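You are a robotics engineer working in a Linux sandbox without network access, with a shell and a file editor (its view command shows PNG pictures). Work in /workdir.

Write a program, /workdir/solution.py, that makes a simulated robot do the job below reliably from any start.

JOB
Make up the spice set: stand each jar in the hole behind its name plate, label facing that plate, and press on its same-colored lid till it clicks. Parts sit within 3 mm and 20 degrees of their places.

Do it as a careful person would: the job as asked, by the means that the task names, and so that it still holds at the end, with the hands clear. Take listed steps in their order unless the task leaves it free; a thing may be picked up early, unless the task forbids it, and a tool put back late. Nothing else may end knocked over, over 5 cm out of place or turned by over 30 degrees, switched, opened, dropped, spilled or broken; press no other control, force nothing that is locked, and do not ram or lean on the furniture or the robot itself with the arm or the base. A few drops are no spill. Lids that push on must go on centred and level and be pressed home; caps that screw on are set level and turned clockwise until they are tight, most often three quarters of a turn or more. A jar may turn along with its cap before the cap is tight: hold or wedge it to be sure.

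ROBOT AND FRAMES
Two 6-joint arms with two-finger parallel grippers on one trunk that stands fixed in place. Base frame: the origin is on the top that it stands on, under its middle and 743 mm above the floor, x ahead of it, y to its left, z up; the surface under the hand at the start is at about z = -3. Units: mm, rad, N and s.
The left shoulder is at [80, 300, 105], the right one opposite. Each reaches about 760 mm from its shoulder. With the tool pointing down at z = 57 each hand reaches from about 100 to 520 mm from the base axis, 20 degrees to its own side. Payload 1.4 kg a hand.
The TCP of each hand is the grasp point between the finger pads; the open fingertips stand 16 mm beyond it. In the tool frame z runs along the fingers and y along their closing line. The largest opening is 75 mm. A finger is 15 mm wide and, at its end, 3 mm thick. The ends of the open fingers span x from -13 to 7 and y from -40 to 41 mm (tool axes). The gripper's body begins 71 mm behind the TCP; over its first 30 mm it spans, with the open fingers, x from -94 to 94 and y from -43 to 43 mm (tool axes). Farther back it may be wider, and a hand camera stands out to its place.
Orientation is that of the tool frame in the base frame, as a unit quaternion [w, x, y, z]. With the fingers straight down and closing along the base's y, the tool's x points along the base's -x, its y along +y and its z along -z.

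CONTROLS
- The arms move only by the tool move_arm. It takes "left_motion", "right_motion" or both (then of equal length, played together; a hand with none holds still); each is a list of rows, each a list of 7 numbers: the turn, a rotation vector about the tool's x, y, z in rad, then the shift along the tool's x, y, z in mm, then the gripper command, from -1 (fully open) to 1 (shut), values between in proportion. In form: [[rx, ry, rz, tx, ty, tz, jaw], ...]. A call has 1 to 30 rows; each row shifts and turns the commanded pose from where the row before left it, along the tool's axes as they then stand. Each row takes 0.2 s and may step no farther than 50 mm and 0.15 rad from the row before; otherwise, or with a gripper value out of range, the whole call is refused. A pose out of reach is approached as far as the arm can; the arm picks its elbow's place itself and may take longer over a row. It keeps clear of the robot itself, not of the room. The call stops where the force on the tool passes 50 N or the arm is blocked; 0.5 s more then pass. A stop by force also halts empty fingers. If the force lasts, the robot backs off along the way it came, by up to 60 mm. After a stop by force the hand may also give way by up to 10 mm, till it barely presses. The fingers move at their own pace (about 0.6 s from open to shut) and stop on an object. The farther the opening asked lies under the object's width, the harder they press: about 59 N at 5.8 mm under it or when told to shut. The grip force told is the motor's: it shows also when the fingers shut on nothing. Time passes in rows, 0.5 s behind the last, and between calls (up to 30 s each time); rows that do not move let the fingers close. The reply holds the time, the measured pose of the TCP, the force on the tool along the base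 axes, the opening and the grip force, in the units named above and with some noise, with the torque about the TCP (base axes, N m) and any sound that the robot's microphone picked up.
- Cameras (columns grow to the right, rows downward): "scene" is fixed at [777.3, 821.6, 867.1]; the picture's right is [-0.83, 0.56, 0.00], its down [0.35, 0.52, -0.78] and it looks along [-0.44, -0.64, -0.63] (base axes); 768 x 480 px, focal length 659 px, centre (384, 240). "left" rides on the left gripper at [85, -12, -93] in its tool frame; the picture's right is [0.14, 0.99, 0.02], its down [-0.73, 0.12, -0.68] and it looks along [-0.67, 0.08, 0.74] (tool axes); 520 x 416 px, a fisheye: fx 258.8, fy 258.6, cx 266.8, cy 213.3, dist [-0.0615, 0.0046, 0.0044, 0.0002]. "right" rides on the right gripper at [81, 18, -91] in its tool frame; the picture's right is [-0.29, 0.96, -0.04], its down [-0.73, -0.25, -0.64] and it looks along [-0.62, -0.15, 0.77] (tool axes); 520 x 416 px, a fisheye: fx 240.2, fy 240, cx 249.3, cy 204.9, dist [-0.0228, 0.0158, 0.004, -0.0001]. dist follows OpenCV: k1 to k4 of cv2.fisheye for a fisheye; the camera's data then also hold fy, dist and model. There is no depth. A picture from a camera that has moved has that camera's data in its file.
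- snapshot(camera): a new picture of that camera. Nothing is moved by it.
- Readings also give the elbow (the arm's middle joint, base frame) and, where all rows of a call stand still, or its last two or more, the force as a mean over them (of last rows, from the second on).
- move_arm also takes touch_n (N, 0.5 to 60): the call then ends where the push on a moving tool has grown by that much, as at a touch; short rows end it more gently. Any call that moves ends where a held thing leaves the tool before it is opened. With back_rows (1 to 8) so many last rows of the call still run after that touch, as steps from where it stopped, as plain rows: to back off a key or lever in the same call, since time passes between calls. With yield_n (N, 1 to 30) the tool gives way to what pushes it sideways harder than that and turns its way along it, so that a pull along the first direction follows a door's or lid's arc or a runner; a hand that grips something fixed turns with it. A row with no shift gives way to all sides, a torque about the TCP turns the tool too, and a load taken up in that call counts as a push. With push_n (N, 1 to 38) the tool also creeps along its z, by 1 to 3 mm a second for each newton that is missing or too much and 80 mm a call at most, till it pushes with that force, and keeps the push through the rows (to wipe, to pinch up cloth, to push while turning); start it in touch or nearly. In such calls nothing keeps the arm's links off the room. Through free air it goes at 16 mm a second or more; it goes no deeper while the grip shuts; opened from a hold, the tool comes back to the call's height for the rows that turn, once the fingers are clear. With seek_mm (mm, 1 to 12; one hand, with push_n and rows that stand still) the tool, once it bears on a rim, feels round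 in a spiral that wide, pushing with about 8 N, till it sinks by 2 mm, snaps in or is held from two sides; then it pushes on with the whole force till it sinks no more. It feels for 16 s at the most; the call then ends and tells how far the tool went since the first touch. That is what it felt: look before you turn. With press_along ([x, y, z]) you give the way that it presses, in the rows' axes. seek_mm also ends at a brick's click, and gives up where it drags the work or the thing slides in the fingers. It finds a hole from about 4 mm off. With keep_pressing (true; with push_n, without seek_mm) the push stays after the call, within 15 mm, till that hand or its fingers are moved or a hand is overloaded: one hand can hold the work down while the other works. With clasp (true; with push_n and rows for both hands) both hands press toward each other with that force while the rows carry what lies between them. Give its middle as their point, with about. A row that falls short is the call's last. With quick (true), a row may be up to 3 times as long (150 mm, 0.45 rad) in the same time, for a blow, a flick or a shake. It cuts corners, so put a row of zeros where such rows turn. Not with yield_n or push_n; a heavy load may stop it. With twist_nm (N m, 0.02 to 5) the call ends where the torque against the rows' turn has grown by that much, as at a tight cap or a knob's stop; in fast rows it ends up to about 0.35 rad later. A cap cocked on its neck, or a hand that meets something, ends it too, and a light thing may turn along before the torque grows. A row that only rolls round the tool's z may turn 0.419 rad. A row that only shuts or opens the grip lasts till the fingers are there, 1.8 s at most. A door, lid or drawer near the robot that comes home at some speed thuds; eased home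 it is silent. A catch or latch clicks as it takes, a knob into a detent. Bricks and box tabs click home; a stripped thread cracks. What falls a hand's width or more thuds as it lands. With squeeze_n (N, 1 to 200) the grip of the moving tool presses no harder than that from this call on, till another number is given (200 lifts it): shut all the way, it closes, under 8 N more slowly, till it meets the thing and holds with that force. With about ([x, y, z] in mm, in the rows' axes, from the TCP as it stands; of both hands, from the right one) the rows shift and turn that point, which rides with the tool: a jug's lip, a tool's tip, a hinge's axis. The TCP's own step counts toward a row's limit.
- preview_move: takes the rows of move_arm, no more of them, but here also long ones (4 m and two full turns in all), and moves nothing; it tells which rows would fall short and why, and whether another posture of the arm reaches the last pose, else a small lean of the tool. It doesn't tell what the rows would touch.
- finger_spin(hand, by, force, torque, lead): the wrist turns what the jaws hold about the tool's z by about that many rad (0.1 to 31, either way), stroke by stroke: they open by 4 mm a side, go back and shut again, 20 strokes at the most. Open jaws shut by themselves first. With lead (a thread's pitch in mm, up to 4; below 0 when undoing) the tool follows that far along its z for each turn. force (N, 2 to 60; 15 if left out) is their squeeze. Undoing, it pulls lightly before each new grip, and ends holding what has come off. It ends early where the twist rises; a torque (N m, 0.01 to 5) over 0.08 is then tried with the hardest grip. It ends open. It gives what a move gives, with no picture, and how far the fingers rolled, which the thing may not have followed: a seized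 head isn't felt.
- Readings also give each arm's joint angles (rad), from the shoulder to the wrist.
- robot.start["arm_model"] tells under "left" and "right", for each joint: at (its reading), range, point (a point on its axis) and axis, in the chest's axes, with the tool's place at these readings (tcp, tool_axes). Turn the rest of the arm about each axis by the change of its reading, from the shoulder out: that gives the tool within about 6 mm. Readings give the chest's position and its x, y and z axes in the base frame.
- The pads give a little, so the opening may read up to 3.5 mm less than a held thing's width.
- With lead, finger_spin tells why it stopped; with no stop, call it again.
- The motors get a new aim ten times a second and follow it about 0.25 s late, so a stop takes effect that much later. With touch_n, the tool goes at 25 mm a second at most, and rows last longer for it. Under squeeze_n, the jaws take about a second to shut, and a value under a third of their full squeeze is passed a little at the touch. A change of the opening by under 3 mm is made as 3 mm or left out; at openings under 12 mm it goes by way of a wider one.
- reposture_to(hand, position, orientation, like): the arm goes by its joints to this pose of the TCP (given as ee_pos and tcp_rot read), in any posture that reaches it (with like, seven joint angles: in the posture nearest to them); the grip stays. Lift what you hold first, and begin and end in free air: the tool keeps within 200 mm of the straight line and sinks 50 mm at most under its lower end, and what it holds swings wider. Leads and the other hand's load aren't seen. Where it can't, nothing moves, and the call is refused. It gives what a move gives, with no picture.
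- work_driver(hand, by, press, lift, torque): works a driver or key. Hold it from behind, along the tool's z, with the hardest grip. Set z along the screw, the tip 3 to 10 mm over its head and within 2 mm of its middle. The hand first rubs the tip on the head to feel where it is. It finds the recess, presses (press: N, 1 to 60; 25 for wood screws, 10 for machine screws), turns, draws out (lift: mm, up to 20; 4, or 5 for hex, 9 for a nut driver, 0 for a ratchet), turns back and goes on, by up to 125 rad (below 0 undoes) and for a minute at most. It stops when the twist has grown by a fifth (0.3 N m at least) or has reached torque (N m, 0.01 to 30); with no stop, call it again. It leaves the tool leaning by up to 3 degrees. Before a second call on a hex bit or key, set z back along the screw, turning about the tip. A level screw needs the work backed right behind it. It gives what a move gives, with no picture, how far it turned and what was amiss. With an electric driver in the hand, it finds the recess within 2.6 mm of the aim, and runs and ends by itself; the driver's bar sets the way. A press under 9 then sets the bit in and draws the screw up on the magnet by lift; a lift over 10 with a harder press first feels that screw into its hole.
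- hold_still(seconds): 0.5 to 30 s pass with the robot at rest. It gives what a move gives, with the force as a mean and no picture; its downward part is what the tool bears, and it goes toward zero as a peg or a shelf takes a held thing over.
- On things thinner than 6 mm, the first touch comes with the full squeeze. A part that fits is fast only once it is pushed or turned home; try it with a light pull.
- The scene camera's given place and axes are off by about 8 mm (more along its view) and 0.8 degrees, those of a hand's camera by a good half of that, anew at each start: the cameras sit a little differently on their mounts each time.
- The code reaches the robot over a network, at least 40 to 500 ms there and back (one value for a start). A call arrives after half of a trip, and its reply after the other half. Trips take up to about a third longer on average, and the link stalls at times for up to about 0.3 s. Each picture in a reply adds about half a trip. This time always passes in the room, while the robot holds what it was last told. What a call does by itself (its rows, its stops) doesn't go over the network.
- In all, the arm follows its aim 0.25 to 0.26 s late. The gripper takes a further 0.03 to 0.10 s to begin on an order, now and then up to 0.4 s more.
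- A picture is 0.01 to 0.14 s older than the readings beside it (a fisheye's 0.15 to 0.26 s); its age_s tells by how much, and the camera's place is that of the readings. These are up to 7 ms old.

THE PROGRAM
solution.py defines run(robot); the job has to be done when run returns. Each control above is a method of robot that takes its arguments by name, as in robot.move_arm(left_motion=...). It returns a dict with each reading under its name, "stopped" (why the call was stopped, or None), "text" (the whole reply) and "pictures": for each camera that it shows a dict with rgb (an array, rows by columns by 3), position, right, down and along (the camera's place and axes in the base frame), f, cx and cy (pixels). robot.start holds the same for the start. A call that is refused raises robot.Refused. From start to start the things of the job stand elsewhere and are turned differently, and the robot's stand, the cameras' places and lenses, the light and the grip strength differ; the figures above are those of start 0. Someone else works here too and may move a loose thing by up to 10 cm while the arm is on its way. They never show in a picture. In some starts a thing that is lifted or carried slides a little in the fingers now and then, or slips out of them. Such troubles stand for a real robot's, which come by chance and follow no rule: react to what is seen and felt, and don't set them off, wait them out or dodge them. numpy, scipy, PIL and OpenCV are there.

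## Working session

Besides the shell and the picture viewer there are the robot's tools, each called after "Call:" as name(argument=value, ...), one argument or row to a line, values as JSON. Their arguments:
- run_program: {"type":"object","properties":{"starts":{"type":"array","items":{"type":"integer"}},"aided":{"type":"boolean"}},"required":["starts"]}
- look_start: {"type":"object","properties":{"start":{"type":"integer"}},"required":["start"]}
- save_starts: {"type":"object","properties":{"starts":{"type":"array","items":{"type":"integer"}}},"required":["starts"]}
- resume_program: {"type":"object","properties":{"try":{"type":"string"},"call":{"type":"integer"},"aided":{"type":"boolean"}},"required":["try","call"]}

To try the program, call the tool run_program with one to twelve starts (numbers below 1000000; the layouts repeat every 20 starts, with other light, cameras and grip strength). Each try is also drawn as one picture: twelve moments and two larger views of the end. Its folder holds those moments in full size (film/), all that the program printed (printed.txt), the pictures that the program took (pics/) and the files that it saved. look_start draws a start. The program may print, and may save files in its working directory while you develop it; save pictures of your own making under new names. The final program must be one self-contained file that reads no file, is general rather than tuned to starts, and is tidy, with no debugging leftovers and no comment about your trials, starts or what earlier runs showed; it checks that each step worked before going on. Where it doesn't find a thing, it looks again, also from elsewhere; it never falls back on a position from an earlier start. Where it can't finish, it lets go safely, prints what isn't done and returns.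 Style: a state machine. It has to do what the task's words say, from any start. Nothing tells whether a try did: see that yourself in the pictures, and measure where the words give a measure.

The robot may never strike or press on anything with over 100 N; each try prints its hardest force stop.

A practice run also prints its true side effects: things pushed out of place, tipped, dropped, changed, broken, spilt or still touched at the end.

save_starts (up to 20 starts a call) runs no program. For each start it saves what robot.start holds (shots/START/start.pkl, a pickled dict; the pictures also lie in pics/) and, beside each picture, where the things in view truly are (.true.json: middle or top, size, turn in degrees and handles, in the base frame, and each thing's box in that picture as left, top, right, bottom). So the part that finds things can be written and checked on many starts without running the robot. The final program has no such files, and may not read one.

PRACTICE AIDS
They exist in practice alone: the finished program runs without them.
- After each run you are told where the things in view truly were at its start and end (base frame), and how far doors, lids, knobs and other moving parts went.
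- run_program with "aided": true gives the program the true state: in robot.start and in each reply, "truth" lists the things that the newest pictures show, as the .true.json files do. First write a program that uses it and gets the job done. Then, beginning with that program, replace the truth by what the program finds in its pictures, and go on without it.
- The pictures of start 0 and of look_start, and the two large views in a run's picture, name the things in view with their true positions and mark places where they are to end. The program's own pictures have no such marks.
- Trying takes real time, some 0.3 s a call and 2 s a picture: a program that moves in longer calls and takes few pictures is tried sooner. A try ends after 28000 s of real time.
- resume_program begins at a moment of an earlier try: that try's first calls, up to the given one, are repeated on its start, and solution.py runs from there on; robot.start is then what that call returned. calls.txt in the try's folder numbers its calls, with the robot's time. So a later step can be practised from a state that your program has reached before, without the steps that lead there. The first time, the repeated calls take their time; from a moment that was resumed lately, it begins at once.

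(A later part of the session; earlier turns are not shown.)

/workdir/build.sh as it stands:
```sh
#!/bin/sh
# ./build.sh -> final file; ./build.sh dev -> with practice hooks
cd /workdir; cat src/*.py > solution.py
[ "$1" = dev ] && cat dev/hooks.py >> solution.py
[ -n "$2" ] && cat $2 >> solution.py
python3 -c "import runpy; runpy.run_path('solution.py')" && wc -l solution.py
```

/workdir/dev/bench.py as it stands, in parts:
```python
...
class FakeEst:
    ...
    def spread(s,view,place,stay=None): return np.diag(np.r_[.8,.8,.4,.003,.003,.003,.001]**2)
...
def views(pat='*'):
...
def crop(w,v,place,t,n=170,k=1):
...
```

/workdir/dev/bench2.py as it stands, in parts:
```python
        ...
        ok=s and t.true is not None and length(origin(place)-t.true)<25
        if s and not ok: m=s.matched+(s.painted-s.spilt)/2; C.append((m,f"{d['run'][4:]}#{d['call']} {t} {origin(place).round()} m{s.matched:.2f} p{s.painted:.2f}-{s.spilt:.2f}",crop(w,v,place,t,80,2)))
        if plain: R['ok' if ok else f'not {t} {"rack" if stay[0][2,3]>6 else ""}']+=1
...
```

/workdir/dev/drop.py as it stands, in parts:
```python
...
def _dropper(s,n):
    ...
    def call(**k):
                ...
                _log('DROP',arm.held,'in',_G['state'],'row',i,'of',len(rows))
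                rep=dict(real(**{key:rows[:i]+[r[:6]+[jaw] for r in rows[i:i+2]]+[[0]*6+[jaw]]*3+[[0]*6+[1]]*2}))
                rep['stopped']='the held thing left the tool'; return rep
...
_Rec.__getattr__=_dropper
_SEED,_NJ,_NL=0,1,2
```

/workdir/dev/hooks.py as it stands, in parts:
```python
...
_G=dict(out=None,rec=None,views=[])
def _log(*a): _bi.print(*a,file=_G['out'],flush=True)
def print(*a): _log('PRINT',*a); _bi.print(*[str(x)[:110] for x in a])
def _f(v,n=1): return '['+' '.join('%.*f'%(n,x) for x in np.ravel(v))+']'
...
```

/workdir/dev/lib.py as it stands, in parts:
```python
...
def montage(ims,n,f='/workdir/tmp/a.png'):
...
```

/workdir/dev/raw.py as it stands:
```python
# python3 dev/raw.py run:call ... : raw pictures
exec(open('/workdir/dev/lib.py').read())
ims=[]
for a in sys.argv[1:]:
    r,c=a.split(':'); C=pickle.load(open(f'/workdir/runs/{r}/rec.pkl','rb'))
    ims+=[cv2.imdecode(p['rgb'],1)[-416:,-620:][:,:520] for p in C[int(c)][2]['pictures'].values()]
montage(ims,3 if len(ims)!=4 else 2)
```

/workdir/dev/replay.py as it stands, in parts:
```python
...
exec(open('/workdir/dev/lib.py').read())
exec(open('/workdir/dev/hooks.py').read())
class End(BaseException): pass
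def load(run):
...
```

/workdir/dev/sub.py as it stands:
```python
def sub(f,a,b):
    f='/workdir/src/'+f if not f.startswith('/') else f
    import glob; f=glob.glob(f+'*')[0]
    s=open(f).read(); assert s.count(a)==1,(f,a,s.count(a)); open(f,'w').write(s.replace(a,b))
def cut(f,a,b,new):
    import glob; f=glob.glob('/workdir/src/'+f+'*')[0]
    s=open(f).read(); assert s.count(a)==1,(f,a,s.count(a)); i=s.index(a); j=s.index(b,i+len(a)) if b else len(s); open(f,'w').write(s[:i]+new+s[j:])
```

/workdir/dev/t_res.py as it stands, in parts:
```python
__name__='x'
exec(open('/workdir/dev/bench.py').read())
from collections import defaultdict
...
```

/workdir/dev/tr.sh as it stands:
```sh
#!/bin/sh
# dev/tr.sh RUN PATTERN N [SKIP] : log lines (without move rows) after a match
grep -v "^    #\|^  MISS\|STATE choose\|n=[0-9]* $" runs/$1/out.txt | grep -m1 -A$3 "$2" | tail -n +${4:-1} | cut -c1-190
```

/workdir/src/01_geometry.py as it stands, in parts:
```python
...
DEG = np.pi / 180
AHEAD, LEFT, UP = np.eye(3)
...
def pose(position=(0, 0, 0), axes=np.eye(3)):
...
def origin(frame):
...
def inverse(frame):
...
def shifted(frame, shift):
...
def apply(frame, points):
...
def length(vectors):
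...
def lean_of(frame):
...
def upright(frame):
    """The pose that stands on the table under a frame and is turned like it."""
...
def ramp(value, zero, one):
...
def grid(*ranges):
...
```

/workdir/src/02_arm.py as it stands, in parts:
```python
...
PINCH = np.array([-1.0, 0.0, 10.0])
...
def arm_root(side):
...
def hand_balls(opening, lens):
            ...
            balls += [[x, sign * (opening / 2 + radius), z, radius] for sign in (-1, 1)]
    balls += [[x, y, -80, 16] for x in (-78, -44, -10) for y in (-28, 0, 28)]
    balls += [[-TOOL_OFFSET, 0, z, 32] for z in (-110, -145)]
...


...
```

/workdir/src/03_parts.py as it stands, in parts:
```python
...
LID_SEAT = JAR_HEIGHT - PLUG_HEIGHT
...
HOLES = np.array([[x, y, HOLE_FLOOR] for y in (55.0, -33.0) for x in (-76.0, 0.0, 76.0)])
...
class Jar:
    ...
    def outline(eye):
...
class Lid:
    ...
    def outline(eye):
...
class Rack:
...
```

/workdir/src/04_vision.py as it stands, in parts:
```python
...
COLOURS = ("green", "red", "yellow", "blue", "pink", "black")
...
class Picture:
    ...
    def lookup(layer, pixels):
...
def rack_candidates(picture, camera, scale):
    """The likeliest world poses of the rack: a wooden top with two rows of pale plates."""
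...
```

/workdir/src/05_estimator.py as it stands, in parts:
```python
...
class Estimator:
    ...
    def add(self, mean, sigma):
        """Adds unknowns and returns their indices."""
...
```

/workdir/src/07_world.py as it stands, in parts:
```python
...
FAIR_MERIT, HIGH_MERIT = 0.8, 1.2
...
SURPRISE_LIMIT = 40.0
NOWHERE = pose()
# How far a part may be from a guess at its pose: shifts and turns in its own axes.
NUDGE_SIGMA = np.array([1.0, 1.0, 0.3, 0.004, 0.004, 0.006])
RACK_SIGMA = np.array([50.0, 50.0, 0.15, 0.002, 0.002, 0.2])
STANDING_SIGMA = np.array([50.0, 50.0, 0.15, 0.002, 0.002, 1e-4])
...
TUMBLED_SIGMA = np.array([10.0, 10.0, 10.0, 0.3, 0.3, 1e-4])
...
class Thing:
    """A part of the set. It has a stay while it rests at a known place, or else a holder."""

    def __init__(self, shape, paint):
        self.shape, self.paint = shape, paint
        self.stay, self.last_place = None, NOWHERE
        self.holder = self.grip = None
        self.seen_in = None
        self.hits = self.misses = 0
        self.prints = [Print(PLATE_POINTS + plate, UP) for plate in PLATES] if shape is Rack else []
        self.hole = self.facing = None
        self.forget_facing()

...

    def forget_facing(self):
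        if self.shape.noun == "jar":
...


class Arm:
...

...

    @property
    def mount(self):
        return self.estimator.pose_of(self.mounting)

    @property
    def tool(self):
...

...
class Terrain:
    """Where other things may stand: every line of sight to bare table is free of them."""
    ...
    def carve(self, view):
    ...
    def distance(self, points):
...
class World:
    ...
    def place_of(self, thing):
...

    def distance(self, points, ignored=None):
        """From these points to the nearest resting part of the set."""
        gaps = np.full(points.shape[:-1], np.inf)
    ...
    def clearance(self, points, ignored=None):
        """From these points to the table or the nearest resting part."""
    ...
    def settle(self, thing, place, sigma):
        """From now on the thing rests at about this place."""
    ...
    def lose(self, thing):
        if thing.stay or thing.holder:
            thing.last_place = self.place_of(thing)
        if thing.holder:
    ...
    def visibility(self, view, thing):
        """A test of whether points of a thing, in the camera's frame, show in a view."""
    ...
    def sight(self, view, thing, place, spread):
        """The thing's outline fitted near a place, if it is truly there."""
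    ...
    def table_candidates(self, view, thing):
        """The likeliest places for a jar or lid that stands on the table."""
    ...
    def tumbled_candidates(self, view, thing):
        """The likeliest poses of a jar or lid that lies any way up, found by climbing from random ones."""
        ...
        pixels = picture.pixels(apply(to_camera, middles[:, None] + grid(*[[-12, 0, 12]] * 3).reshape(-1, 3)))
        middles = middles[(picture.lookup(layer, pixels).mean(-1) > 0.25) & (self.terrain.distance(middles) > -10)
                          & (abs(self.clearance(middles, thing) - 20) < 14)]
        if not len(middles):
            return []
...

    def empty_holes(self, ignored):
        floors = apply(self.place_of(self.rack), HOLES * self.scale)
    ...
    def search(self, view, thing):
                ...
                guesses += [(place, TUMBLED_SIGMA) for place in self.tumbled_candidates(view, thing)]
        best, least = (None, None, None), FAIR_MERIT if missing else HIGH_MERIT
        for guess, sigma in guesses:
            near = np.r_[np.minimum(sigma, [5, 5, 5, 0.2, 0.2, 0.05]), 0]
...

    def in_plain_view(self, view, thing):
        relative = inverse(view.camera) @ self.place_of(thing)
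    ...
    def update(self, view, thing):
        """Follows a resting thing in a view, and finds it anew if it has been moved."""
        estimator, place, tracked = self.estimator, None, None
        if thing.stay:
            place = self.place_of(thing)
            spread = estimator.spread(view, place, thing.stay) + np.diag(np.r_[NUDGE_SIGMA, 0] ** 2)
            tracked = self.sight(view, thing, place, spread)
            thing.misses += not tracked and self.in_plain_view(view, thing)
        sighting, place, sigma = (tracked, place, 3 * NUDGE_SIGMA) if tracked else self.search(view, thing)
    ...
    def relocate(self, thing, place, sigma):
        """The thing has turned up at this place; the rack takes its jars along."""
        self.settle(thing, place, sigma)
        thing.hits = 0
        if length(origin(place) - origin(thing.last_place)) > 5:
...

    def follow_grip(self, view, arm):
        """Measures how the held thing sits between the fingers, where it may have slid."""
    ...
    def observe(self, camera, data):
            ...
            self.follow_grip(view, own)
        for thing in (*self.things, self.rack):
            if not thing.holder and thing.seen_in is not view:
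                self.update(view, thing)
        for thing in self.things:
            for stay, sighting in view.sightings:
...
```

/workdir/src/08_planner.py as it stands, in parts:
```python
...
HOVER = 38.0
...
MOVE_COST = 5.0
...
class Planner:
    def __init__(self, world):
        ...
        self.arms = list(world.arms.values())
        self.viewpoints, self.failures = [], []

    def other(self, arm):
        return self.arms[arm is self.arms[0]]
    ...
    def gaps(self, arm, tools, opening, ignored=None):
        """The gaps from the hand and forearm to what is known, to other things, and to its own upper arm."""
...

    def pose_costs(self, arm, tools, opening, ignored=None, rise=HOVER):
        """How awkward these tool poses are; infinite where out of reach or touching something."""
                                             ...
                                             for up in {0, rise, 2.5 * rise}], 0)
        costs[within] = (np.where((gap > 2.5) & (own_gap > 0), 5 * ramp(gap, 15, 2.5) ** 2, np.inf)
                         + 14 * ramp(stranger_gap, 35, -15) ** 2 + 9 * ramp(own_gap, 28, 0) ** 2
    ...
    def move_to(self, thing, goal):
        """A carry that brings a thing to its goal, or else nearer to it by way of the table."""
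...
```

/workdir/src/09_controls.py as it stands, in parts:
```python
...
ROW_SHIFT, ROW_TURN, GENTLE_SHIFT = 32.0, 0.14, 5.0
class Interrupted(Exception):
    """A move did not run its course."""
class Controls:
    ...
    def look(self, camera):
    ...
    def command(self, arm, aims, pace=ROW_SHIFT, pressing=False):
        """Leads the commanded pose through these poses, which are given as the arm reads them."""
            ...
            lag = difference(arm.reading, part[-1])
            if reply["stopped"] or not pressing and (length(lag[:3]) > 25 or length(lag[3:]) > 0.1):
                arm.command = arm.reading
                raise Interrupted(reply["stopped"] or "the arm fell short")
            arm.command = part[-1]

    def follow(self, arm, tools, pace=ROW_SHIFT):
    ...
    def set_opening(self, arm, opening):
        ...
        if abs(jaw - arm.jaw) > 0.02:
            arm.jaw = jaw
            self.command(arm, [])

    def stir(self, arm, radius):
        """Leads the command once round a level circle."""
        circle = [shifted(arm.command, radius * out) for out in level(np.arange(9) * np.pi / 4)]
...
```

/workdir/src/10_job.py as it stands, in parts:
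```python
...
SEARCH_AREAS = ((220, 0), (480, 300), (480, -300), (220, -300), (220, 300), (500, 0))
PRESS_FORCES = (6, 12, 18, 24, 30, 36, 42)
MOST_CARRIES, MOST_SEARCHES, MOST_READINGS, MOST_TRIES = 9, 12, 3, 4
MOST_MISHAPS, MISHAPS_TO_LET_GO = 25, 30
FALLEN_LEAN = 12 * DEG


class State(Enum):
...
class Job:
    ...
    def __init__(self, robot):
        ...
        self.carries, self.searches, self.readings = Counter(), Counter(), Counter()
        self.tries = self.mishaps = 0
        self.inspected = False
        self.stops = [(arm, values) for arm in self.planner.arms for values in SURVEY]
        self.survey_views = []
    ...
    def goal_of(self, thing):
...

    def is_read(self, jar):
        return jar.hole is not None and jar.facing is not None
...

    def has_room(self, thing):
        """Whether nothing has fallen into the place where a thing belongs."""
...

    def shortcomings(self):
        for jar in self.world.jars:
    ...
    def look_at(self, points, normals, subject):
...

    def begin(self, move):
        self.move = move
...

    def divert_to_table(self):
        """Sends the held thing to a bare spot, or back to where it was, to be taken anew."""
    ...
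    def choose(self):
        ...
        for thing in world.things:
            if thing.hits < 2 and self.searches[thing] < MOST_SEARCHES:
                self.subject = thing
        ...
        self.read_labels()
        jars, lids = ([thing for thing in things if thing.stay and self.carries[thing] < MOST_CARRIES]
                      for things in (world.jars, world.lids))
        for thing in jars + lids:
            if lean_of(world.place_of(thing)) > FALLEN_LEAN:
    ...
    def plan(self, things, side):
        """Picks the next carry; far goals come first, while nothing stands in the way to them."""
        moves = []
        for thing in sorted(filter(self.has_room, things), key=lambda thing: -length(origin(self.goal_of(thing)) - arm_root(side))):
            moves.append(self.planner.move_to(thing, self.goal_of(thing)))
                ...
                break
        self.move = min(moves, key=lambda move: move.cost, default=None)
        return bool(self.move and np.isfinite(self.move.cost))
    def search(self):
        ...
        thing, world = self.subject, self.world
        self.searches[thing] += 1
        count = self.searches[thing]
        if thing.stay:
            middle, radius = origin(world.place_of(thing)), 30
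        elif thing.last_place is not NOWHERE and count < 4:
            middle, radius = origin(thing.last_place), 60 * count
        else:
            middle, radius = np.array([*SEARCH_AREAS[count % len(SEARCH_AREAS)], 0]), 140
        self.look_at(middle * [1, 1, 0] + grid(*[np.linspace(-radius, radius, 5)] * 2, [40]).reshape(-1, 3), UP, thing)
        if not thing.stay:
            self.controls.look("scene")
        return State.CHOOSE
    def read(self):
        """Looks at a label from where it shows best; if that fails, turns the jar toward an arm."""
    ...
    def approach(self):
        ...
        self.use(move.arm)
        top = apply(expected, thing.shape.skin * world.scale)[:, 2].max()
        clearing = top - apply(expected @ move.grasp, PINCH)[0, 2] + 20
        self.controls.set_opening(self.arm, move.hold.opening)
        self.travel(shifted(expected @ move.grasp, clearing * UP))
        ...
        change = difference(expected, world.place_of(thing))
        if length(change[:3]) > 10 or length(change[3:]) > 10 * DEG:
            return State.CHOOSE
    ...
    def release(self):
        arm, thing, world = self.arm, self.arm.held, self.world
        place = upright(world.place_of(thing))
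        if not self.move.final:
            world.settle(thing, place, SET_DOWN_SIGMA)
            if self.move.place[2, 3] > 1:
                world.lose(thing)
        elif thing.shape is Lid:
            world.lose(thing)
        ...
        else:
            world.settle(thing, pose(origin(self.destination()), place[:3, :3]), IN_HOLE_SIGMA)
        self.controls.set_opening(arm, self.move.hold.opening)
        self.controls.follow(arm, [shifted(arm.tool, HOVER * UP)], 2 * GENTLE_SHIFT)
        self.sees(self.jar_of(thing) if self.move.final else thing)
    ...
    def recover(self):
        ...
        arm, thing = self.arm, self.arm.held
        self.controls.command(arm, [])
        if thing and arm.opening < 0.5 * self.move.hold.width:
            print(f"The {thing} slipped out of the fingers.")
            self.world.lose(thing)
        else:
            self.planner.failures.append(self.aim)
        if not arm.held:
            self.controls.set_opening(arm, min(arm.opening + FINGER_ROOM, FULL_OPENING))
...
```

View /workdir/tmp/a.png

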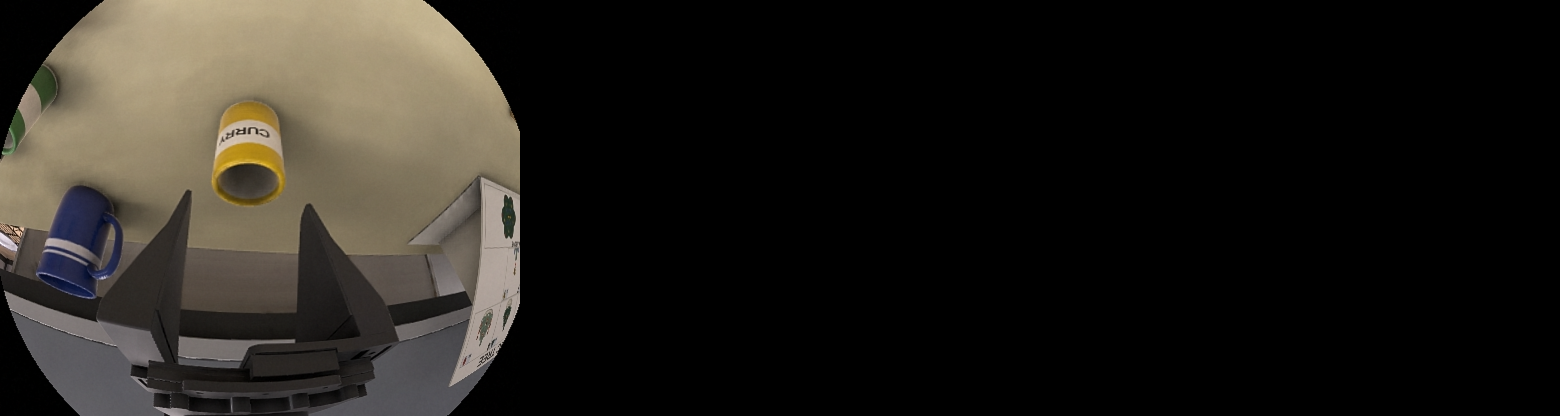

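```bash
cd /workdir && python3 - <<'E'
exec(open('dev/sub.py').read())
sub('02','''    balls += [[x, y, -80, 16] for x in (-78, -44, -10) for y in (-28, 0, 28)]''','''    balls += [[x, y, z, 16] for x, z in ((-83, -74), (-44, -80), (-10, -80)) for y in (-28, 0, 28)]''')
s=open('src/07_world.py').read().replace('IN_HOLE_SIGMA','SEATED_SIGMA'); open('src/07_world.py','w').write(s)
s=open('src/10_job.py').read().replace('IN_HOLE_SIGMA','SEATED_SIGMA'); open('src/10_job.py','w').write(s)
cut('07','''    def empty_holes(self, ignored):''','''        best, least = (None''','''    def has_room(self, thing, seat):
        """Whether nothing else is in this hole or on this jar."""
        return self.distance(apply(seat, (thing.shape.seat_depth * self.scale + 22) * UP), thing).min() > 18

    def free_seats(self, thing):
        """The empty holes for a jar, or the open jars' mouths for a lid."""
        if thing.shape is Lid:
            seats = [apply(self.place_of(jar), (LID_SEAT + 2) * self.scale * UP)[0] for jar in self.jars if jar.stay]
        else:
            seats = apply(self.place_of(self.rack), HOLES * self.scale) if self.rack.stay else []
        return [pose(seat) for seat in seats if self.has_room(thing, pose(seat))]

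    def guesses(self, view, thing):
        """The places, each with its sigma, at which it is worth trying a thing's outline."""
        if thing is self.rack:
            return [(place, RACK_SIGMA) for place in rack_candidates(view.picture, view.camera, self.scale)]
        former = self.place_of(thing) if thing.stay else thing.last_place
        heading = pose(axes=upright(former)[:3, :3])
        guesses = [(place @ heading, STANDING_SIGMA) for place in self.table_candidates(view, thing)]
        if self.terrain.mapped and np.isfinite(view.picture.range):
            if thing.missing:
                guesses += [(seat @ heading, SEATED_SIGMA) for seat in self.free_seats(thing)]
            if not thing.stay or lean_of(former) > FALLEN_LEAN:
                guesses += [(place, TUMBLED_SIGMA) for place in self.tumbled_candidates(view, thing)]
        if former is NOWHERE:
            return guesses
        return [(place, sigma) for place, sigma in guesses if length(origin(place) - origin(former)) < 20
                or self.terrain.distance(apply(place, thing.shape.height / 2 * UP)).min() > 0]

    def search(self, view, thing):
        """Looks for a thing anywhere in a view; returns its sighting, its place and that place's sigma."""
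''')
sub('07','''FAIR_MERIT if missing else HIGH_MERIT
        for guess, sigma in guesses:''','''FAIR_MERIT if thing.missing else HIGH_MERIT
        for guess, sigma in self.guesses(view, thing):''')
sub('07','''        middles = middles[(picture.lookup(layer, pixels).mean(-1) > 0.25) & (self.terrain.distance(middles) > -10)
                          & (abs(self.clearance(middles, thing) - 20) < 14)]
''','''        middles = middles[picture.lookup(layer, pixels).mean(-1) > 0.25]
        middles = middles[(abs(self.clearance(middles, thing) - 20) < 14) & (self.terrain.distance(middles) > 0)]
''')
sub('07','''    def forget_facing(self):''','''    @property
    def missing(self):
        return not self.stay or self.misses > 0

    def forget_facing(self):''')
sub('07','''NOWHERE = pose()
''','''FALLEN_LEAN = 12 * DEG
NOWHERE = pose()
''')
sub('07','''        for thing in (*self.things, self.rack):
            if not thing.holder and thing.seen_in is not view:
                self.update(view, thing)
''','''        for thing in (*self.things, self.rack):
            if not thing.holder and thing.seen_in is not view:
                self.update(view, thing)
''')
sub('10','''FALLEN_LEAN = 12 * DEG
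''','')
cut('10','''    def has_room(self, thing):''','''    def shortcomings''','')
cut('10','''        moves = []
        for thing in sorted(filter''','''        self.move = min(moves''','''        goals = {thing: self.goal_of(thing) for thing in things if self.world.has_room(thing, self.goal_of(thing))}
        moves = []
        for thing in sorted(goals, key=lambda thing: -length(origin(goals[thing]) - arm_root(side))):
            moves.append(self.planner.move_to(thing, goals[thing]))
            if moves[-1].cost < 4 * MOVE_COST:
                break
''')
cut('10','''    def begin(self, move):''','''    def divert_to_table''','''    def height_to_clear(self, thing, place, tool):
        """How far the fingers have to rise from this tool pose to stand well above the thing."""
        return apply(place, thing.shape.skin * self.world.scale)[:, 2].max() - apply(tool, PINCH)[0, 2] + 20

    def begin(self, move):
        """Starts a carry, or puts it off till another one has made room."""
        if np.isinf(move.cost):
            self.put_off.add(move.thing)
            return State.CHOOSE
        self.move = move
        return State.APPROACH

''')
sub('10','''        self.tries = self.mishaps = 0
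''','''        self.tries = self.mishaps = 0
        self.put_off = set()
''')
sub('10','''        jars, lids = ([thing for thing in things if thing.stay and self.carries[thing] < MOST_CARRIES]
                      for things in (world.jars, world.lids))
''','''        jars, lids = (list(filter(self.is_at_hand, things)) for things in (world.jars, world.lids))
''')
sub('10','''    def is_read(self, jar):''','''    def is_at_hand(self, thing):
        return thing.stay and thing not in self.put_off and self.carries[thing] < MOST_CARRIES

    def is_read(self, jar):''')
sub('10','''        top = apply(expected, thing.shape.skin * world.scale)[:, 2].max()
        clearing = top - apply(expected @ move.grasp, PINCH)[0, 2] + 20
''','''        clearing = self.height_to_clear(thing, expected, expected @ move.grasp)
''')
sub('10','''        if length(change[:3]) > 10 or''','''        if thing.hits < 2 or length(change[:3]) > 10 or''')
sub('10','''        place = upright(world.place_of(thing))
        if not self.move.final:''','''        clearing = self.height_to_clear(thing, world.place_of(thing), arm.tool) + 5
        place = upright(world.place_of(thing))
        self.put_off.clear()
        if not self.move.final:''')
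sub('10','''[shifted(arm.tool, HOVER * UP)], 2 * GENTLE_SHIFT)''','''[shifted(arm.tool, clearing * UP)], 2 * GENTLE_SHIFT)''')
sub('10','''        self.controls.command(arm, [])
        if thing and arm.opening < 0.5 * self.move.hold.width:
            print(f"The {thing} slipped out of the fingers.")
            self.world.lose(thing)
        else:
            self.planner.failures.append(self.aim)
''','''        self.controls.relax(arm)
        if thing and thing.shape is Lid and self.move.final and self.controls.clicked:
            return State.RELEASE
        if thing and arm.opening < 0.5 * self.move.hold.width:
            print(f"The {thing} slipped out of the fingers.")
            self.world.lose(thing)
        else:
            self.planner.shun(arm, self.aim)
''')
sub('09','''            if reply["stopped"] or not pressing and (length(lag[:3]) > 25 or length(lag[3:]) > 0.1):
                arm.command = arm.reading
                raise Interrupted(reply["stopped"] or "the arm fell short")
            arm.command = part[-1]
''','''            short = not pressing and (length(lag[:3]) > 25 or length(lag[3:]) > 0.1)
            ended_early = reply["stopped"] or short and "out of reach" in reply["text"]
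            arm.command = arm.reading if ended_early else part[-1]
            if reply["stopped"] or short:
                raise Interrupted(reply["stopped"] or "the arm fell short")

    def relax(self, arm):
        """Takes off any push by commanding the pose that the arm has."""
        self.command(arm, [arm.reading], pressing=True)
''')
sub('09','''            arm.jaw = jaw
            self.command(arm, [])
''','''            arm.jaw = jaw
            self.command(arm, [])
        if opening and abs(arm.opening - opening) > 5:
            raise Interrupted("something is in the fingers' way")
''')
sub('08','''        self.viewpoints, self.failures = [], []
''','''        self.viewpoints, self.failures = [], []
        self.least_stranger_gap = -np.inf
''')
sub('08','''    def pose_costs(self''','''    def shun(self, arm, tool):
        """Avoids this pose from now on and, if it is close to other things, all that are as close."""
        self.failures.append(tool)
        stranger_gap = self.gaps(arm, tool[None], arm.opening)[1, 0]
        if stranger_gap < 0:
            self.least_stranger_gap = max(self.least_stranger_gap, min(stranger_gap + 20, 0))

    def pose_costs(self''')
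sub('08','''        costs[within] = (np.where((gap > 2.5) & (own_gap > 0), 5 * ramp(gap, 15, 2.5) ** 2, np.inf)''','''        clear = (gap > 2.5) & (own_gap > 0) & (stranger_gap > self.least_stranger_gap)
        costs[within] = (np.where(clear, 5 * ramp(gap, 15, 2.5) ** 2, np.inf)''')
E
./build.sh dev; grep -c . tmp/mk.txt; grep 015 tmp/mk.txt; python3 - <<'E'
import pickle,glob,numpy as np
D=[]
for f in glob.glob('/workdir/runs/015*/rec.pkl'):
    for n,k,r in pickle.load(open(f,'rb')):
        if n=='move_arm':
            (key,rows),=k.items(); j=rows[-1][6]
            if j<.99: D.append(r[key[:-7]+'_width']-(1-j)*37.5)
print(np.percentile(D,[0,.05,.1,.2,1,50,99,99.8,99.9,100]))
E
```

```text
2118 solution.py
50
015_start23 55
015_start16 115
015_start22 148
[-3.         -2.51436198 -2.51436198 -2.2624     -0.91436198  0.
  0.55029116  8.11721041 10.10927097 10.52308065]
```

```bash
cd /workdir && python3 - <<'E'
exec(open('dev/sub.py').read())
sub('09','''        if opening and abs(arm.opening - opening) > 5:
            raise Interrupted("something is in the fingers' way")''','''        if 0 < opening < arm.opening - 5:
            raise Interrupted("something is between the fingers")''')
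E
cat > dev/bench4.py <<'E'
# every guess of the search for each thing, as if lost: merits of right and wrong finds by kind
__name__='x'
exec(open('/workdir/dev/bench.py').read())
from collections import defaultdict
out=[]
for f in sys.argv[2:]:
    T=None
    for d,w,v in views(f):
        if d['call']<=27:
            T=T or Terrain(); T.carve(v)
            if d['call']==27: T.finish(w.distance)
            continue
        w.terrain=T; mouths=[j.true for j in w.jars if j.true is not None and j.true[2]>8]
        for t in w.things[1:]:
            tr=d['truth'].get(str(t))
            if t.stay and not t.inhand and tr and length(apply(t.stay[0],(62 if t.shape.noun=='jar' else 30)/2*w.scale*UP)[0]-tr[0])>10: t.stay=(pose(t.true),None) if tr[1]<5 else None
        for t in w.things[1:]:
            tr=d['truth'].get(str(t))
            odd=tr and (tr[1]>8 or t.true[2]>20) and length(tr[0]-origin(v.camera))<300
            if t.inhand or (not odd and (d['call']+COLOURS.index(t.paint))%(1 if t.paint=='black' else 4)): continue
            stay=t.stay; t.stay=None; t.last_place=pose([0,0,-500.]); s,place,sig=w.search(v,t); t.stay=stay
            if odd: odd=w.visibility(v,t)(apply(inverse(v.camera),tr[0]+grid([-20,0,20],[-20,0,20],[5,15]).reshape(-1,3))).mean()>.8
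            r=dict(id=f"{d['run'][4:]}#{d['call']} {t}",odd=bool(odd),found=bool(s),true=tr)
            if s:
                mid=apply(place,(62 if t.shape.noun=='jar' else 30)/2*w.scale*UP)[0]
                t.stay=(place,None); r['im']=crop(w,v,place,t,90,2); t.stay=stay
                r.update(ok=bool(tr and length(mid-tr[0])<(25 if d['cam']=='scene' else 12) and abs(lean_of(place)/DEG-tr[1])<15),kind='tumb' if sig is TUMBLED_SIGMA else 'seat' if sig is SEATED_SIGMA else 'stand',m=s.matched,p=s.painted,s=s.spilt,shown=s.shown,mid=mid,lean=lean_of(place)/DEG,cam=d['cam'])
            elif odd: r['im']=crop(w,v,pose(t.true),t,90,2)
            out.append(r)
pickle.dump(out,open(sys.argv[1],'wb'))
E
cat > dev/bench4s.py <<'E'
exec(open('/workdir/dev/lib.py').read())
A=sum([pickle.load(open(f,'rb')) for f in glob.glob('/workdir/tmp/b4_*.pkl')],[])
for r in A:
    if r['found']: r['merit']=r['m']+(r['p']-r['s']*(r['kind']!='seat'))/2
print(len(A),'searches')
for k in ('stand','seat','tumb'):
  for n in ('jar','lid'):
    for ok in (True,False):
        B=[r for r in A if r['found'] and r['kind']==k and r['ok']==ok and r['id'].endswith(n)]
        if B: print(k,n,ok,len(B),'merit',np.percentile([r['merit'] for r in B],[0,10,50,90,100]),'m',np.percentile([r['m'] for r in B],[10,50,90]),'p',np.percentile([r['p'] for r in B],[10,50,90]),dict(Counter(r['id'].split()[1] for r in B)) if not ok else '')
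O=[r for r in A if r['odd']]; print('odd',Counter((r['id'][-3:],'none' if not r['found'] else r['ok']) for r in O))
S=[r for r in O if not r.get('ok')][::int(sys.argv[2]) if len(sys.argv)>2 else 1] if sys.argv[1]=='odd' else sorted([r for r in A if r['found'] and not r['ok'] and sys.argv[1] in(r['kind'],'all')],key=lambda r:-r['merit'])
for r in S[:16]: print(r['id'],r['true'] and (r['true'][0].round(),r['true'][1]),*(['%s m%.2f p%.2f s%.2f'%(r['kind'],r['m'],r['p'],r['s']),r['mid'].round(),round(r['lean'])] if r['found'] else []))
S and montage([r['im'] for r in S[:16]],8)
E
sleep 420; grep 015 tmp/mk.txt
```

```text
015_start23 55
015_start16 115
015_start22 148
015_start24 84
015_start27 159
015_start1 69
015_start11 84
015_start20 73
015_start25 73
015_start26 78
```

```bash
cd /workdir && python3 dev/edges.py "015_start1:31:yellow jar"; cp tmp/a.png tmp/b.png; cat dev/why.py; python3 dev/bench4.py tmp/b4_1.pkl 015_start22 015_start16 015_start11 015_start25 015_start20 & python3 dev/bench4.py tmp/b4_2.pkl 015_start27 015_start23 015_start24 015_start1 015_start26; wait; python3 dev/bench4s.py all
```

```text
# python3 dev/why.py RUN "black jar" call...   -> fit numbers and crops
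__name__='x'
exec(open('/workdir/dev/replay.py').read())
name=sys.argv[2]; want=list(map(int,sys.argv[3:])); ims=[]
def after(w,v,i):
    if i not in want: return
    t=[t for t in w.things if str(t)==name][0]
    place=w.place_of(t) if t.stay or t.holder else t.last_place
    spread=w.estimator.spread(v,place,t.stay)+np.diag(np.r_[1,1,.3,.004,.004,.006,0]**2)
    s=fit_outline(v.picture,t.shape,t.paint,inverse(v.camera)@place,w.scale,spread,w.visibility(v,t))
    if s: _bi.print(i,'matched %.2f shown %.2f painted %.2f'%(s.matched,s.shown,paint_scores(v.picture,t.shape,v.picture.layer(t.paint),s.relative,s.scale)),'bright %.0f'%v.picture.brightness)
    c=v.picture.pixels(apply(inverse(v.camera)@place,t.shape.height/2*UP))[0]
    o=overlay(w,v,2); L=cv2.resize((v.picture.layer(t.paint)*255).clip(0,255).astype(np.uint8),None,fx=2,fy=2)
    for im in (o,L): ims.append(cv2.getRectSubPix(im,(340,340),tuple(map(float,c*2))))
replay(sys.argv[1],max(want),after); montage(ims,4)
import resource; _bi.print('peak MB',resource.getrusage(resource.RUSAGE_SELF).ru_maxrss//1024)
Still running in the background as job /tmp/bash_jobs.1000/ac478c1c6ea1 (pid 5603).
```

View /workdir/tmp/a.png

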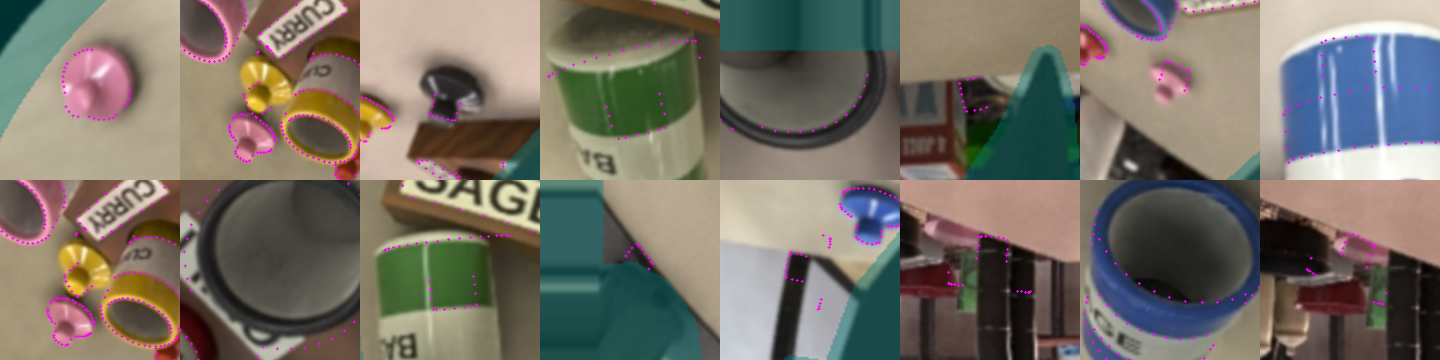

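```bash
cd /workdir; J=/tmp/bash_jobs.1000/ac478c1c6ea1; for i in $(seq 55); do [ -f $J/rc ] && break; sleep 10; done; cat $J/rc; tail -n +17 $J/stdout; cat $J/stderr | tail; ps aux | grep bench4 | head -4; ls -la tmp/b4*
```

```text
0
3197 searches
stand jar True 171 merit [0.89 1.07 1.32 1.42 1.46] m [0.78 0.9  0.96] p [0.68 0.9  0.97] 
stand lid True 315 merit [0.81 1.05 1.31 1.47 1.5 ] m [0.69 0.91 1.  ] p [0.66 0.89 0.98] 
stand lid False 17 merit [0.82 0.85 1.04 1.14 1.16] m [0.55 0.66 0.73] p [0.81 0.88 0.94] {'black': 13, 'green': 1, 'red': 2, 'pink': 1}
seat jar True 488 merit [0.81 0.99 1.29 1.41 1.49] m [0.73 0.9  0.96] p [0.42 0.81 0.95] 
seat lid True 84 merit [0.93 1.   1.16 1.37 1.5 ] m [0.57 0.69 0.88] p [0.84 0.95 1.  ] 
seat lid False 65 merit [0.81 0.86 1.04 1.2  1.27] m [0.59 0.79 1.  ] p [0.26 0.5  0.87] {'pink': 7, 'green': 4, 'black': 46, 'blue': 4, 'red': 3, 'yellow': 1}
tumb jar True 77 merit [1.12 1.23 1.35 1.47 1.5 ] m [0.8 0.9 1. ] p [0.83 0.95 0.99] 
tumb jar False 12 merit [0.98 0.99 1.07 1.24 1.29] m [0.64 0.7  0.77] p [0.71 0.84 0.98] {'yellow': 3, 'black': 1, 'red': 2, 'blue': 3, 'green': 1, 'pink': 2}
tumb lid True 21 merit [1.05 1.15 1.31 1.47 1.48] m [0.72 0.86 1.  ] p [0.72 0.95 0.98] 
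tumb lid False 110 merit [0.95 0.98 1.09 1.25 1.49] m [0.57 0.69 0.83] p [0.79 0.91 0.97] {'black': 67, 'blue': 9, 'red': 2, 'yellow': 10, 'green': 10, 'pink': 12}
odd Counter({('lid', True): 76, ('jar', True): 67, ('lid', 'none'): 12, ('jar', 'none'): 8, ('lid', False): 8, ('jar', False): 3})
start26#48 pink lid (array([ 440., -323.,   15.]), 0) tumb m1.00 p0.99 s0.00 [ 442. -323.   11.] 87
start1#322 yellow lid (array([ 368., -159.,   15.]), 0) tumb m0.95 p0.97 s0.06 [362. -91.  57.] 50
start22#81 black lid (array([340., -92.,  16.]), 0) tumb m0.92 p0.93 s0.06 [315. -79.  23.] 27
start27#488 green lid (array([ 206., -223.,   20.]), 90) tumb m0.83 p0.98 s0.01 [ 183. -178.   33.] 57
start11#95 black jar (array([415., 157.,  32.]), 0) tumb m1.00 p0.68 s0.09 [407. 174.  38.] 40
start24#326 black lid (array([ 307., -163.,   15.]), 0) tumb m0.92 p0.86 s0.11 [ 441. -403.   16.] 81
start20#68 pink lid (array([ 461., -308.,   14.]), 0) tumb m0.85 p0.89 s0.00 [ 413. -131.   84.] 162
start22#501 blue lid (array([ 338., -135.,   54.]), 90) tumb m0.85 p0.94 s0.09 [ 385. -195.   23.] 81
start1#334 yellow lid (array([ 368., -159.,   15.]), 0) tumb m0.83 p0.96 s0.09 [ 363. -100.   50.] 49
start11#155 black lid (array([146.,  -6.,  16.]), 0) seat m1.00 p0.54 s0.16 [352. -16.  92.] 0
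start27#478 green lid (array([ 206., -223.,   20.]), 90) tumb m0.81 p0.96 s0.05 [ 186. -173.   34.] 101
start20#84 black lid (array([ 196., -197.,   14.]), 0) tumb m0.90 p0.85 s0.13 [115. 329.  21.] 156
start26#220 black lid (array([ 207., -205.,   15.]), 0) tumb m0.85 p0.81 s0.00 [ 253. -365.   55.] 89
start11#287 black lid (array([146.,  -6.,  16.]), 0) tumb m0.85 p0.96 s0.16 [ 543. -511.   19.] 173
start24#175 blue jar (array([268., 125.,  22.]), 90) tumb m0.77 p0.96 s0.00 [256. 118.  21.] 91
start11#288 pink lid (array([ 357., -256.,   16.]), 0) tumb m0.85 p0.79 s0.00 [ 521. -527.   12.] 161
agent     5758  0.0  0.0   4320  2616 ?        S    07:48   0:00 grep bench4
-rw-r--r-- 1 agent agent 72063172 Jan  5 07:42 tmp/b4_1.pkl
-rw-r--r-- 1 agent agent 62690405 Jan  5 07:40 tmp/b4_2.pkl
```

View /workdir/tmp/a.png

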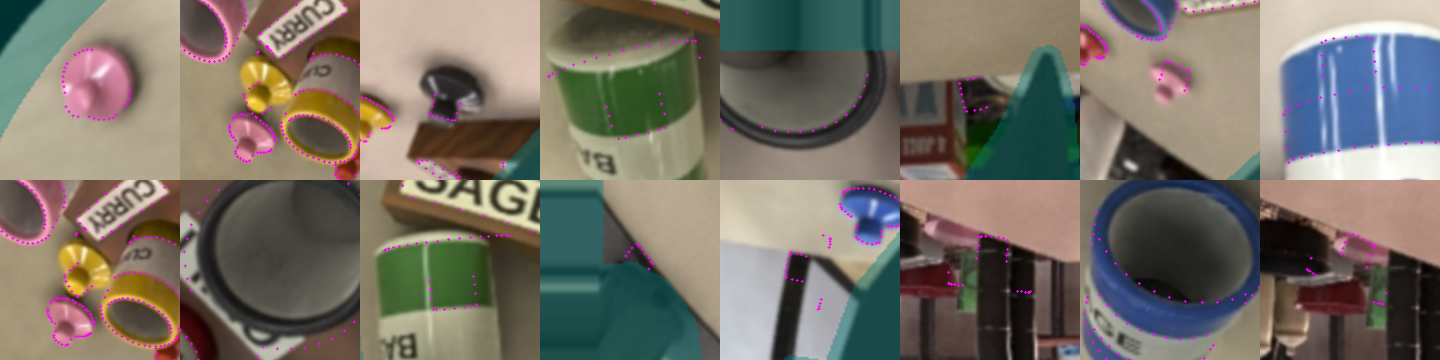

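```bash
cd /workdir && rm tmp/b4_*.pkl; python3 - <<'E'
exec(open('dev/sub.py').read())
sub('07','''    """A part of the set. It has a stay while it rests at a known place, or else a holder."""
''','''    """A part of the set. It has a stay while it rests at a known place, or else a holder.

    A part that is astray may lie anywhere and any way up.
    """
''')
sub('07','''        self.hits = self.misses = 0
''','''        self.hits = self.misses = 0
        self.astray = False
''')
sub('07','''    @property
    def missing(self):''','''    @property
    def confirmed(self):
        return self.hits >= 2

    @property
    def missing(self):''')
sub('07','''    def distance(self, points, ignored=None):
        """From these points to the nearest''','''    def latest_place(self, thing):
        return self.place_of(thing) if thing.stay else thing.last_place

    def distance(self, points, ignored=None):
        """From these points to the nearest''')
sub('07','''        if thing.stay or thing.holder:
            thing.last_place''','''        if thing.confirmed:
            thing.last_place''')
sub('07','''        former = self.place_of(thing) if thing.stay else thing.last_place
''','''        former = self.latest_place(thing)
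''')
sub('07','''            if thing.missing:
                guesses +=''','''            if thing.astray or thing.missing and thing.shape is not Lid:
                guesses +=''')
sub('07','''            if not thing.stay or lean_of(former) > FALLEN_LEAN:
''','''            if thing.astray and (thing.missing or not thing.confirmed):
''')
cut('07','''    def search(self, view, thing):''','''    def in_plain_view''','''    def merit(self, thing, sighting, place, sigma):
        """How much speaks for a sighting. A lid on a jar must be told from the open jar by its paint."""
        merit = sighting.matched + sighting.painted / 2
        if sigma is SEATED_SIGMA:
            return merit * (thing.shape is not Lid or sighting.painted > 0.75)
        if sigma is TUMBLED_SIGMA:
            footing = self.clearance(apply(place, thing.shape.skin * self.scale), thing).min()
            merit -= 0.22 + 0.03 * max(abs(footing) - 4, 0)
        return merit - sighting.spilt / 2

    def search(self, view, thing):
        """Looks for a thing anywhere in a view; returns its sighting, its place and that place's sigma."""
        best, least = (None, None, None), FAIR_MERIT if thing.missing or thing.astray else HIGH_MERIT
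        for guess, sigma in self.guesses(view, thing):
            near = np.r_[np.minimum(sigma, [5, 5, 5, 0.2, 0.2, 0.05]), 0]
            sighting = self.sight(view, thing, guess, self.estimator.spread(view, guess) + np.diag(near ** 2))
            if not sighting or sighting.shown < 0.5:
                continue
            place = view.camera @ sighting.relative
            if sigma is not TUMBLED_SIGMA:
                place = shifted(upright(place), guess[2, 3] * UP)
            merit = self.merit(thing, sighting, place, sigma)
            if merit > least:
                best, least = (sighting, place, sigma), merit
        return best

''')
sub('07','''FAIR_MERIT if thing.missing or thing.astray else HIGH_MERIT''','''FAIR_MERIT if thing.missing else HIGH_MERIT''')
sub('07','''            if thing.astray and (thing.missing or not thing.confirmed):
''','''            if thing.astray:
''')
sub('07','''        if self.terrain.mapped and np.isfinite(view.picture.range):
            if thing.astray or thing.missing and thing.shape is not Lid:''','''        if thing.missing and self.terrain.mapped and np.isfinite(view.picture.range):
            if thing.astray or thing.shape is not Lid:''')
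sub('07','''        """Follows a resting thing in a view, and finds it anew if it has been moved."""
''','''        """Follows a resting thing in a view, and finds it anew if it has been moved.

        A thing that is astray is only followed once two searches have agreed on its place.
        """
''')
sub('07','''            tracked = self.sight(view, thing, place, spread)
''','''            if thing.confirmed or not thing.astray:
                tracked = self.sight(view, thing, place, spread)
''')
cut('07','''        self.settle(thing, place, sigma)
        thing.hits = 0''','''    def follow_grip''','''        former = self.latest_place(thing)
        self.settle(thing, place, sigma)
        thing.hits = 0
        if length(origin(place) - origin(former)) > 5:
            thing.forget_facing()
        if thing is self.rack and former is not NOWHERE:
            for jar in self.jars:
                in_rack = inverse(former) @ self.latest_place(jar)
                if jar.stay and Rack.distance(origin(in_rack) / self.scale) < 0:
                    self.settle(jar, place @ in_rack, SEATED_SIGMA)

''')
sub('07','''FALLEN_LEAN = 12 * DEG
''','')
sub('10','''MOST_MISHAPS, MISHAPS_TO_LET_GO = 25, 30
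''','''MOST_MISHAPS, MISHAPS_TO_LET_GO = 25, 30
NEARBY_SEARCHES = 3
FALLEN_LEAN = 12 * DEG
''')
sub('10','''            if thing.hits < 2 and''','''            if not thing.confirmed and''')
sub('10','''        if thing.hits < 2 or length''','''        if not thing.confirmed or length''')
cut('10','''        self.searches[thing] += 1
''','''        self.look_at(middle''','''        self.searches[thing] += 1
        count = self.searches[thing]
        thing.astray |= count > NEARBY_SEARCHES
        areas = [(np.array([x, y, 0]), 140) for x, y in SEARCH_AREAS]
        if thing.last_place is not NOWHERE:
            areas[:0] = [(origin(thing.last_place), 60 * (k + 1)) for k in range(NEARBY_SEARCHES)]
        middle, radius = (origin(world.place_of(thing)), 30) if thing.stay else areas[(count - 1) % len(areas)]
''')
sub('10','''= 9, 12, 3, 4''','''= 9, 24, 3, 4''')
sub('10','''            if self.move.place[2, 3] > 1:
                world.lose(thing)
''','''            if thing.astray:
                world.lose(thing)
''')
sub('10','''        self.put_off.clear()
''','''        thing.astray = not self.move.final and self.move.place[2, 3] > 1
        self.put_off.clear()
''')
sub('10','''            self.world.lose(thing)
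        else:
            self.planner.shun''','''            self.world.lose(thing)
            thing.astray = True
            thing.forget_facing()
        else:
            self.planner.shun''')
sub('10','''            world.lose(thing)
            raise Interrupted(f"the fingers did not close''','''            world.lose(thing)
            raise Interrupted(f"the fingers did not close''')
sub('/workdir/dev/drop.py','''rep=dict(real(**{key:rows[:i]+[r[:6]+[jaw] for r in rows[i:i+2]]+[[0]*6+[jaw]]*3+[[0]*6+[1]]*2}))''','''i=min(i,20); rep=dict(real(**{key:rows[:i]+[r[:6]+[jaw] for r in rows[i:i+2]]+[[0]*6+[jaw]]*3+[[0,0,0,0,0,-16*(_G['state']=='align'),jaw]]*3+[[0]*6+[1]]*2}))''')
sub('/workdir/dev/drop.py','_SEED,_NJ,_NL=0,1,2','_SEED,_NJ,_NL=1,1,2')
E
sed -n '/def update/,/def relocate/p' src/07*; ./build.sh dev dev/drop.py
```

```text
    def update(self, view, thing):
        """Follows a resting thing in a view, and finds it anew if it has been moved.

        A thing that is astray is only followed once two searches have agreed on its place.
        """
        estimator, place, tracked = self.estimator, None, None
        if thing.stay:
            place = self.place_of(thing)
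            spread = estimator.spread(view, place, thing.stay) + np.diag(np.r_[NUDGE_SIGMA, 0] ** 2)
            if thing.confirmed or not thing.astray:
                tracked = self.sight(view, thing, place, spread)
            thing.misses += not tracked and self.in_plain_view(view, thing)
        sighting, place, sigma = (tracked, place, 3 * NUDGE_SIGMA) if tracked else self.search(view, thing)
        if not sighting:
            if thing.misses > min(thing.hits, 2):
                self.lose(thing)
            return
        if not thing.stay or estimator.surprise(view, thing.stay, sighting) > SURPRISE_LIMIT:
            if sighting.shown < 0.5:
                return
            (self.settle if tracked else self.relocate)(thing, place, sigma)
        view.sightings.append((thing.stay, sighting))
        thing.seen_in, thing.hits, thing.misses = view, thing.hits + 1, 0
        estimator.absorb(view)

    def relocate(self, thing, place, sigma):
2166 solution.py
```

```bash
cd /workdir && python3 - <<'E'
exec(open('dev/sub.py').read())
sub('10','''        thing.astray |= count > NEARBY_SEARCHES
''','''        thing.misses += 1
        thing.astray |= count > NEARBY_SEARCHES
''')
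sub('10','''        if not thing.stay:
            self.controls.look("scene")''','''        if thing.missing:
            self.controls.look("scene")''')
sub('/workdir/dev/drop.py','_SEED,_NJ,_NL=1,1,2','_SEED,_NJ,_NL=0,1,2')
sub('/workdir/dev/hooks.py',"_bi.print(*[str(x)[:110] for x in a])","'left the tool' in str(a) or 'slipped' in str(a) or _bi.print(*[str(x)[:70] for x in a])")
E
./build.sh dev dev/drop.py
```

```text
2167 solution.py
```

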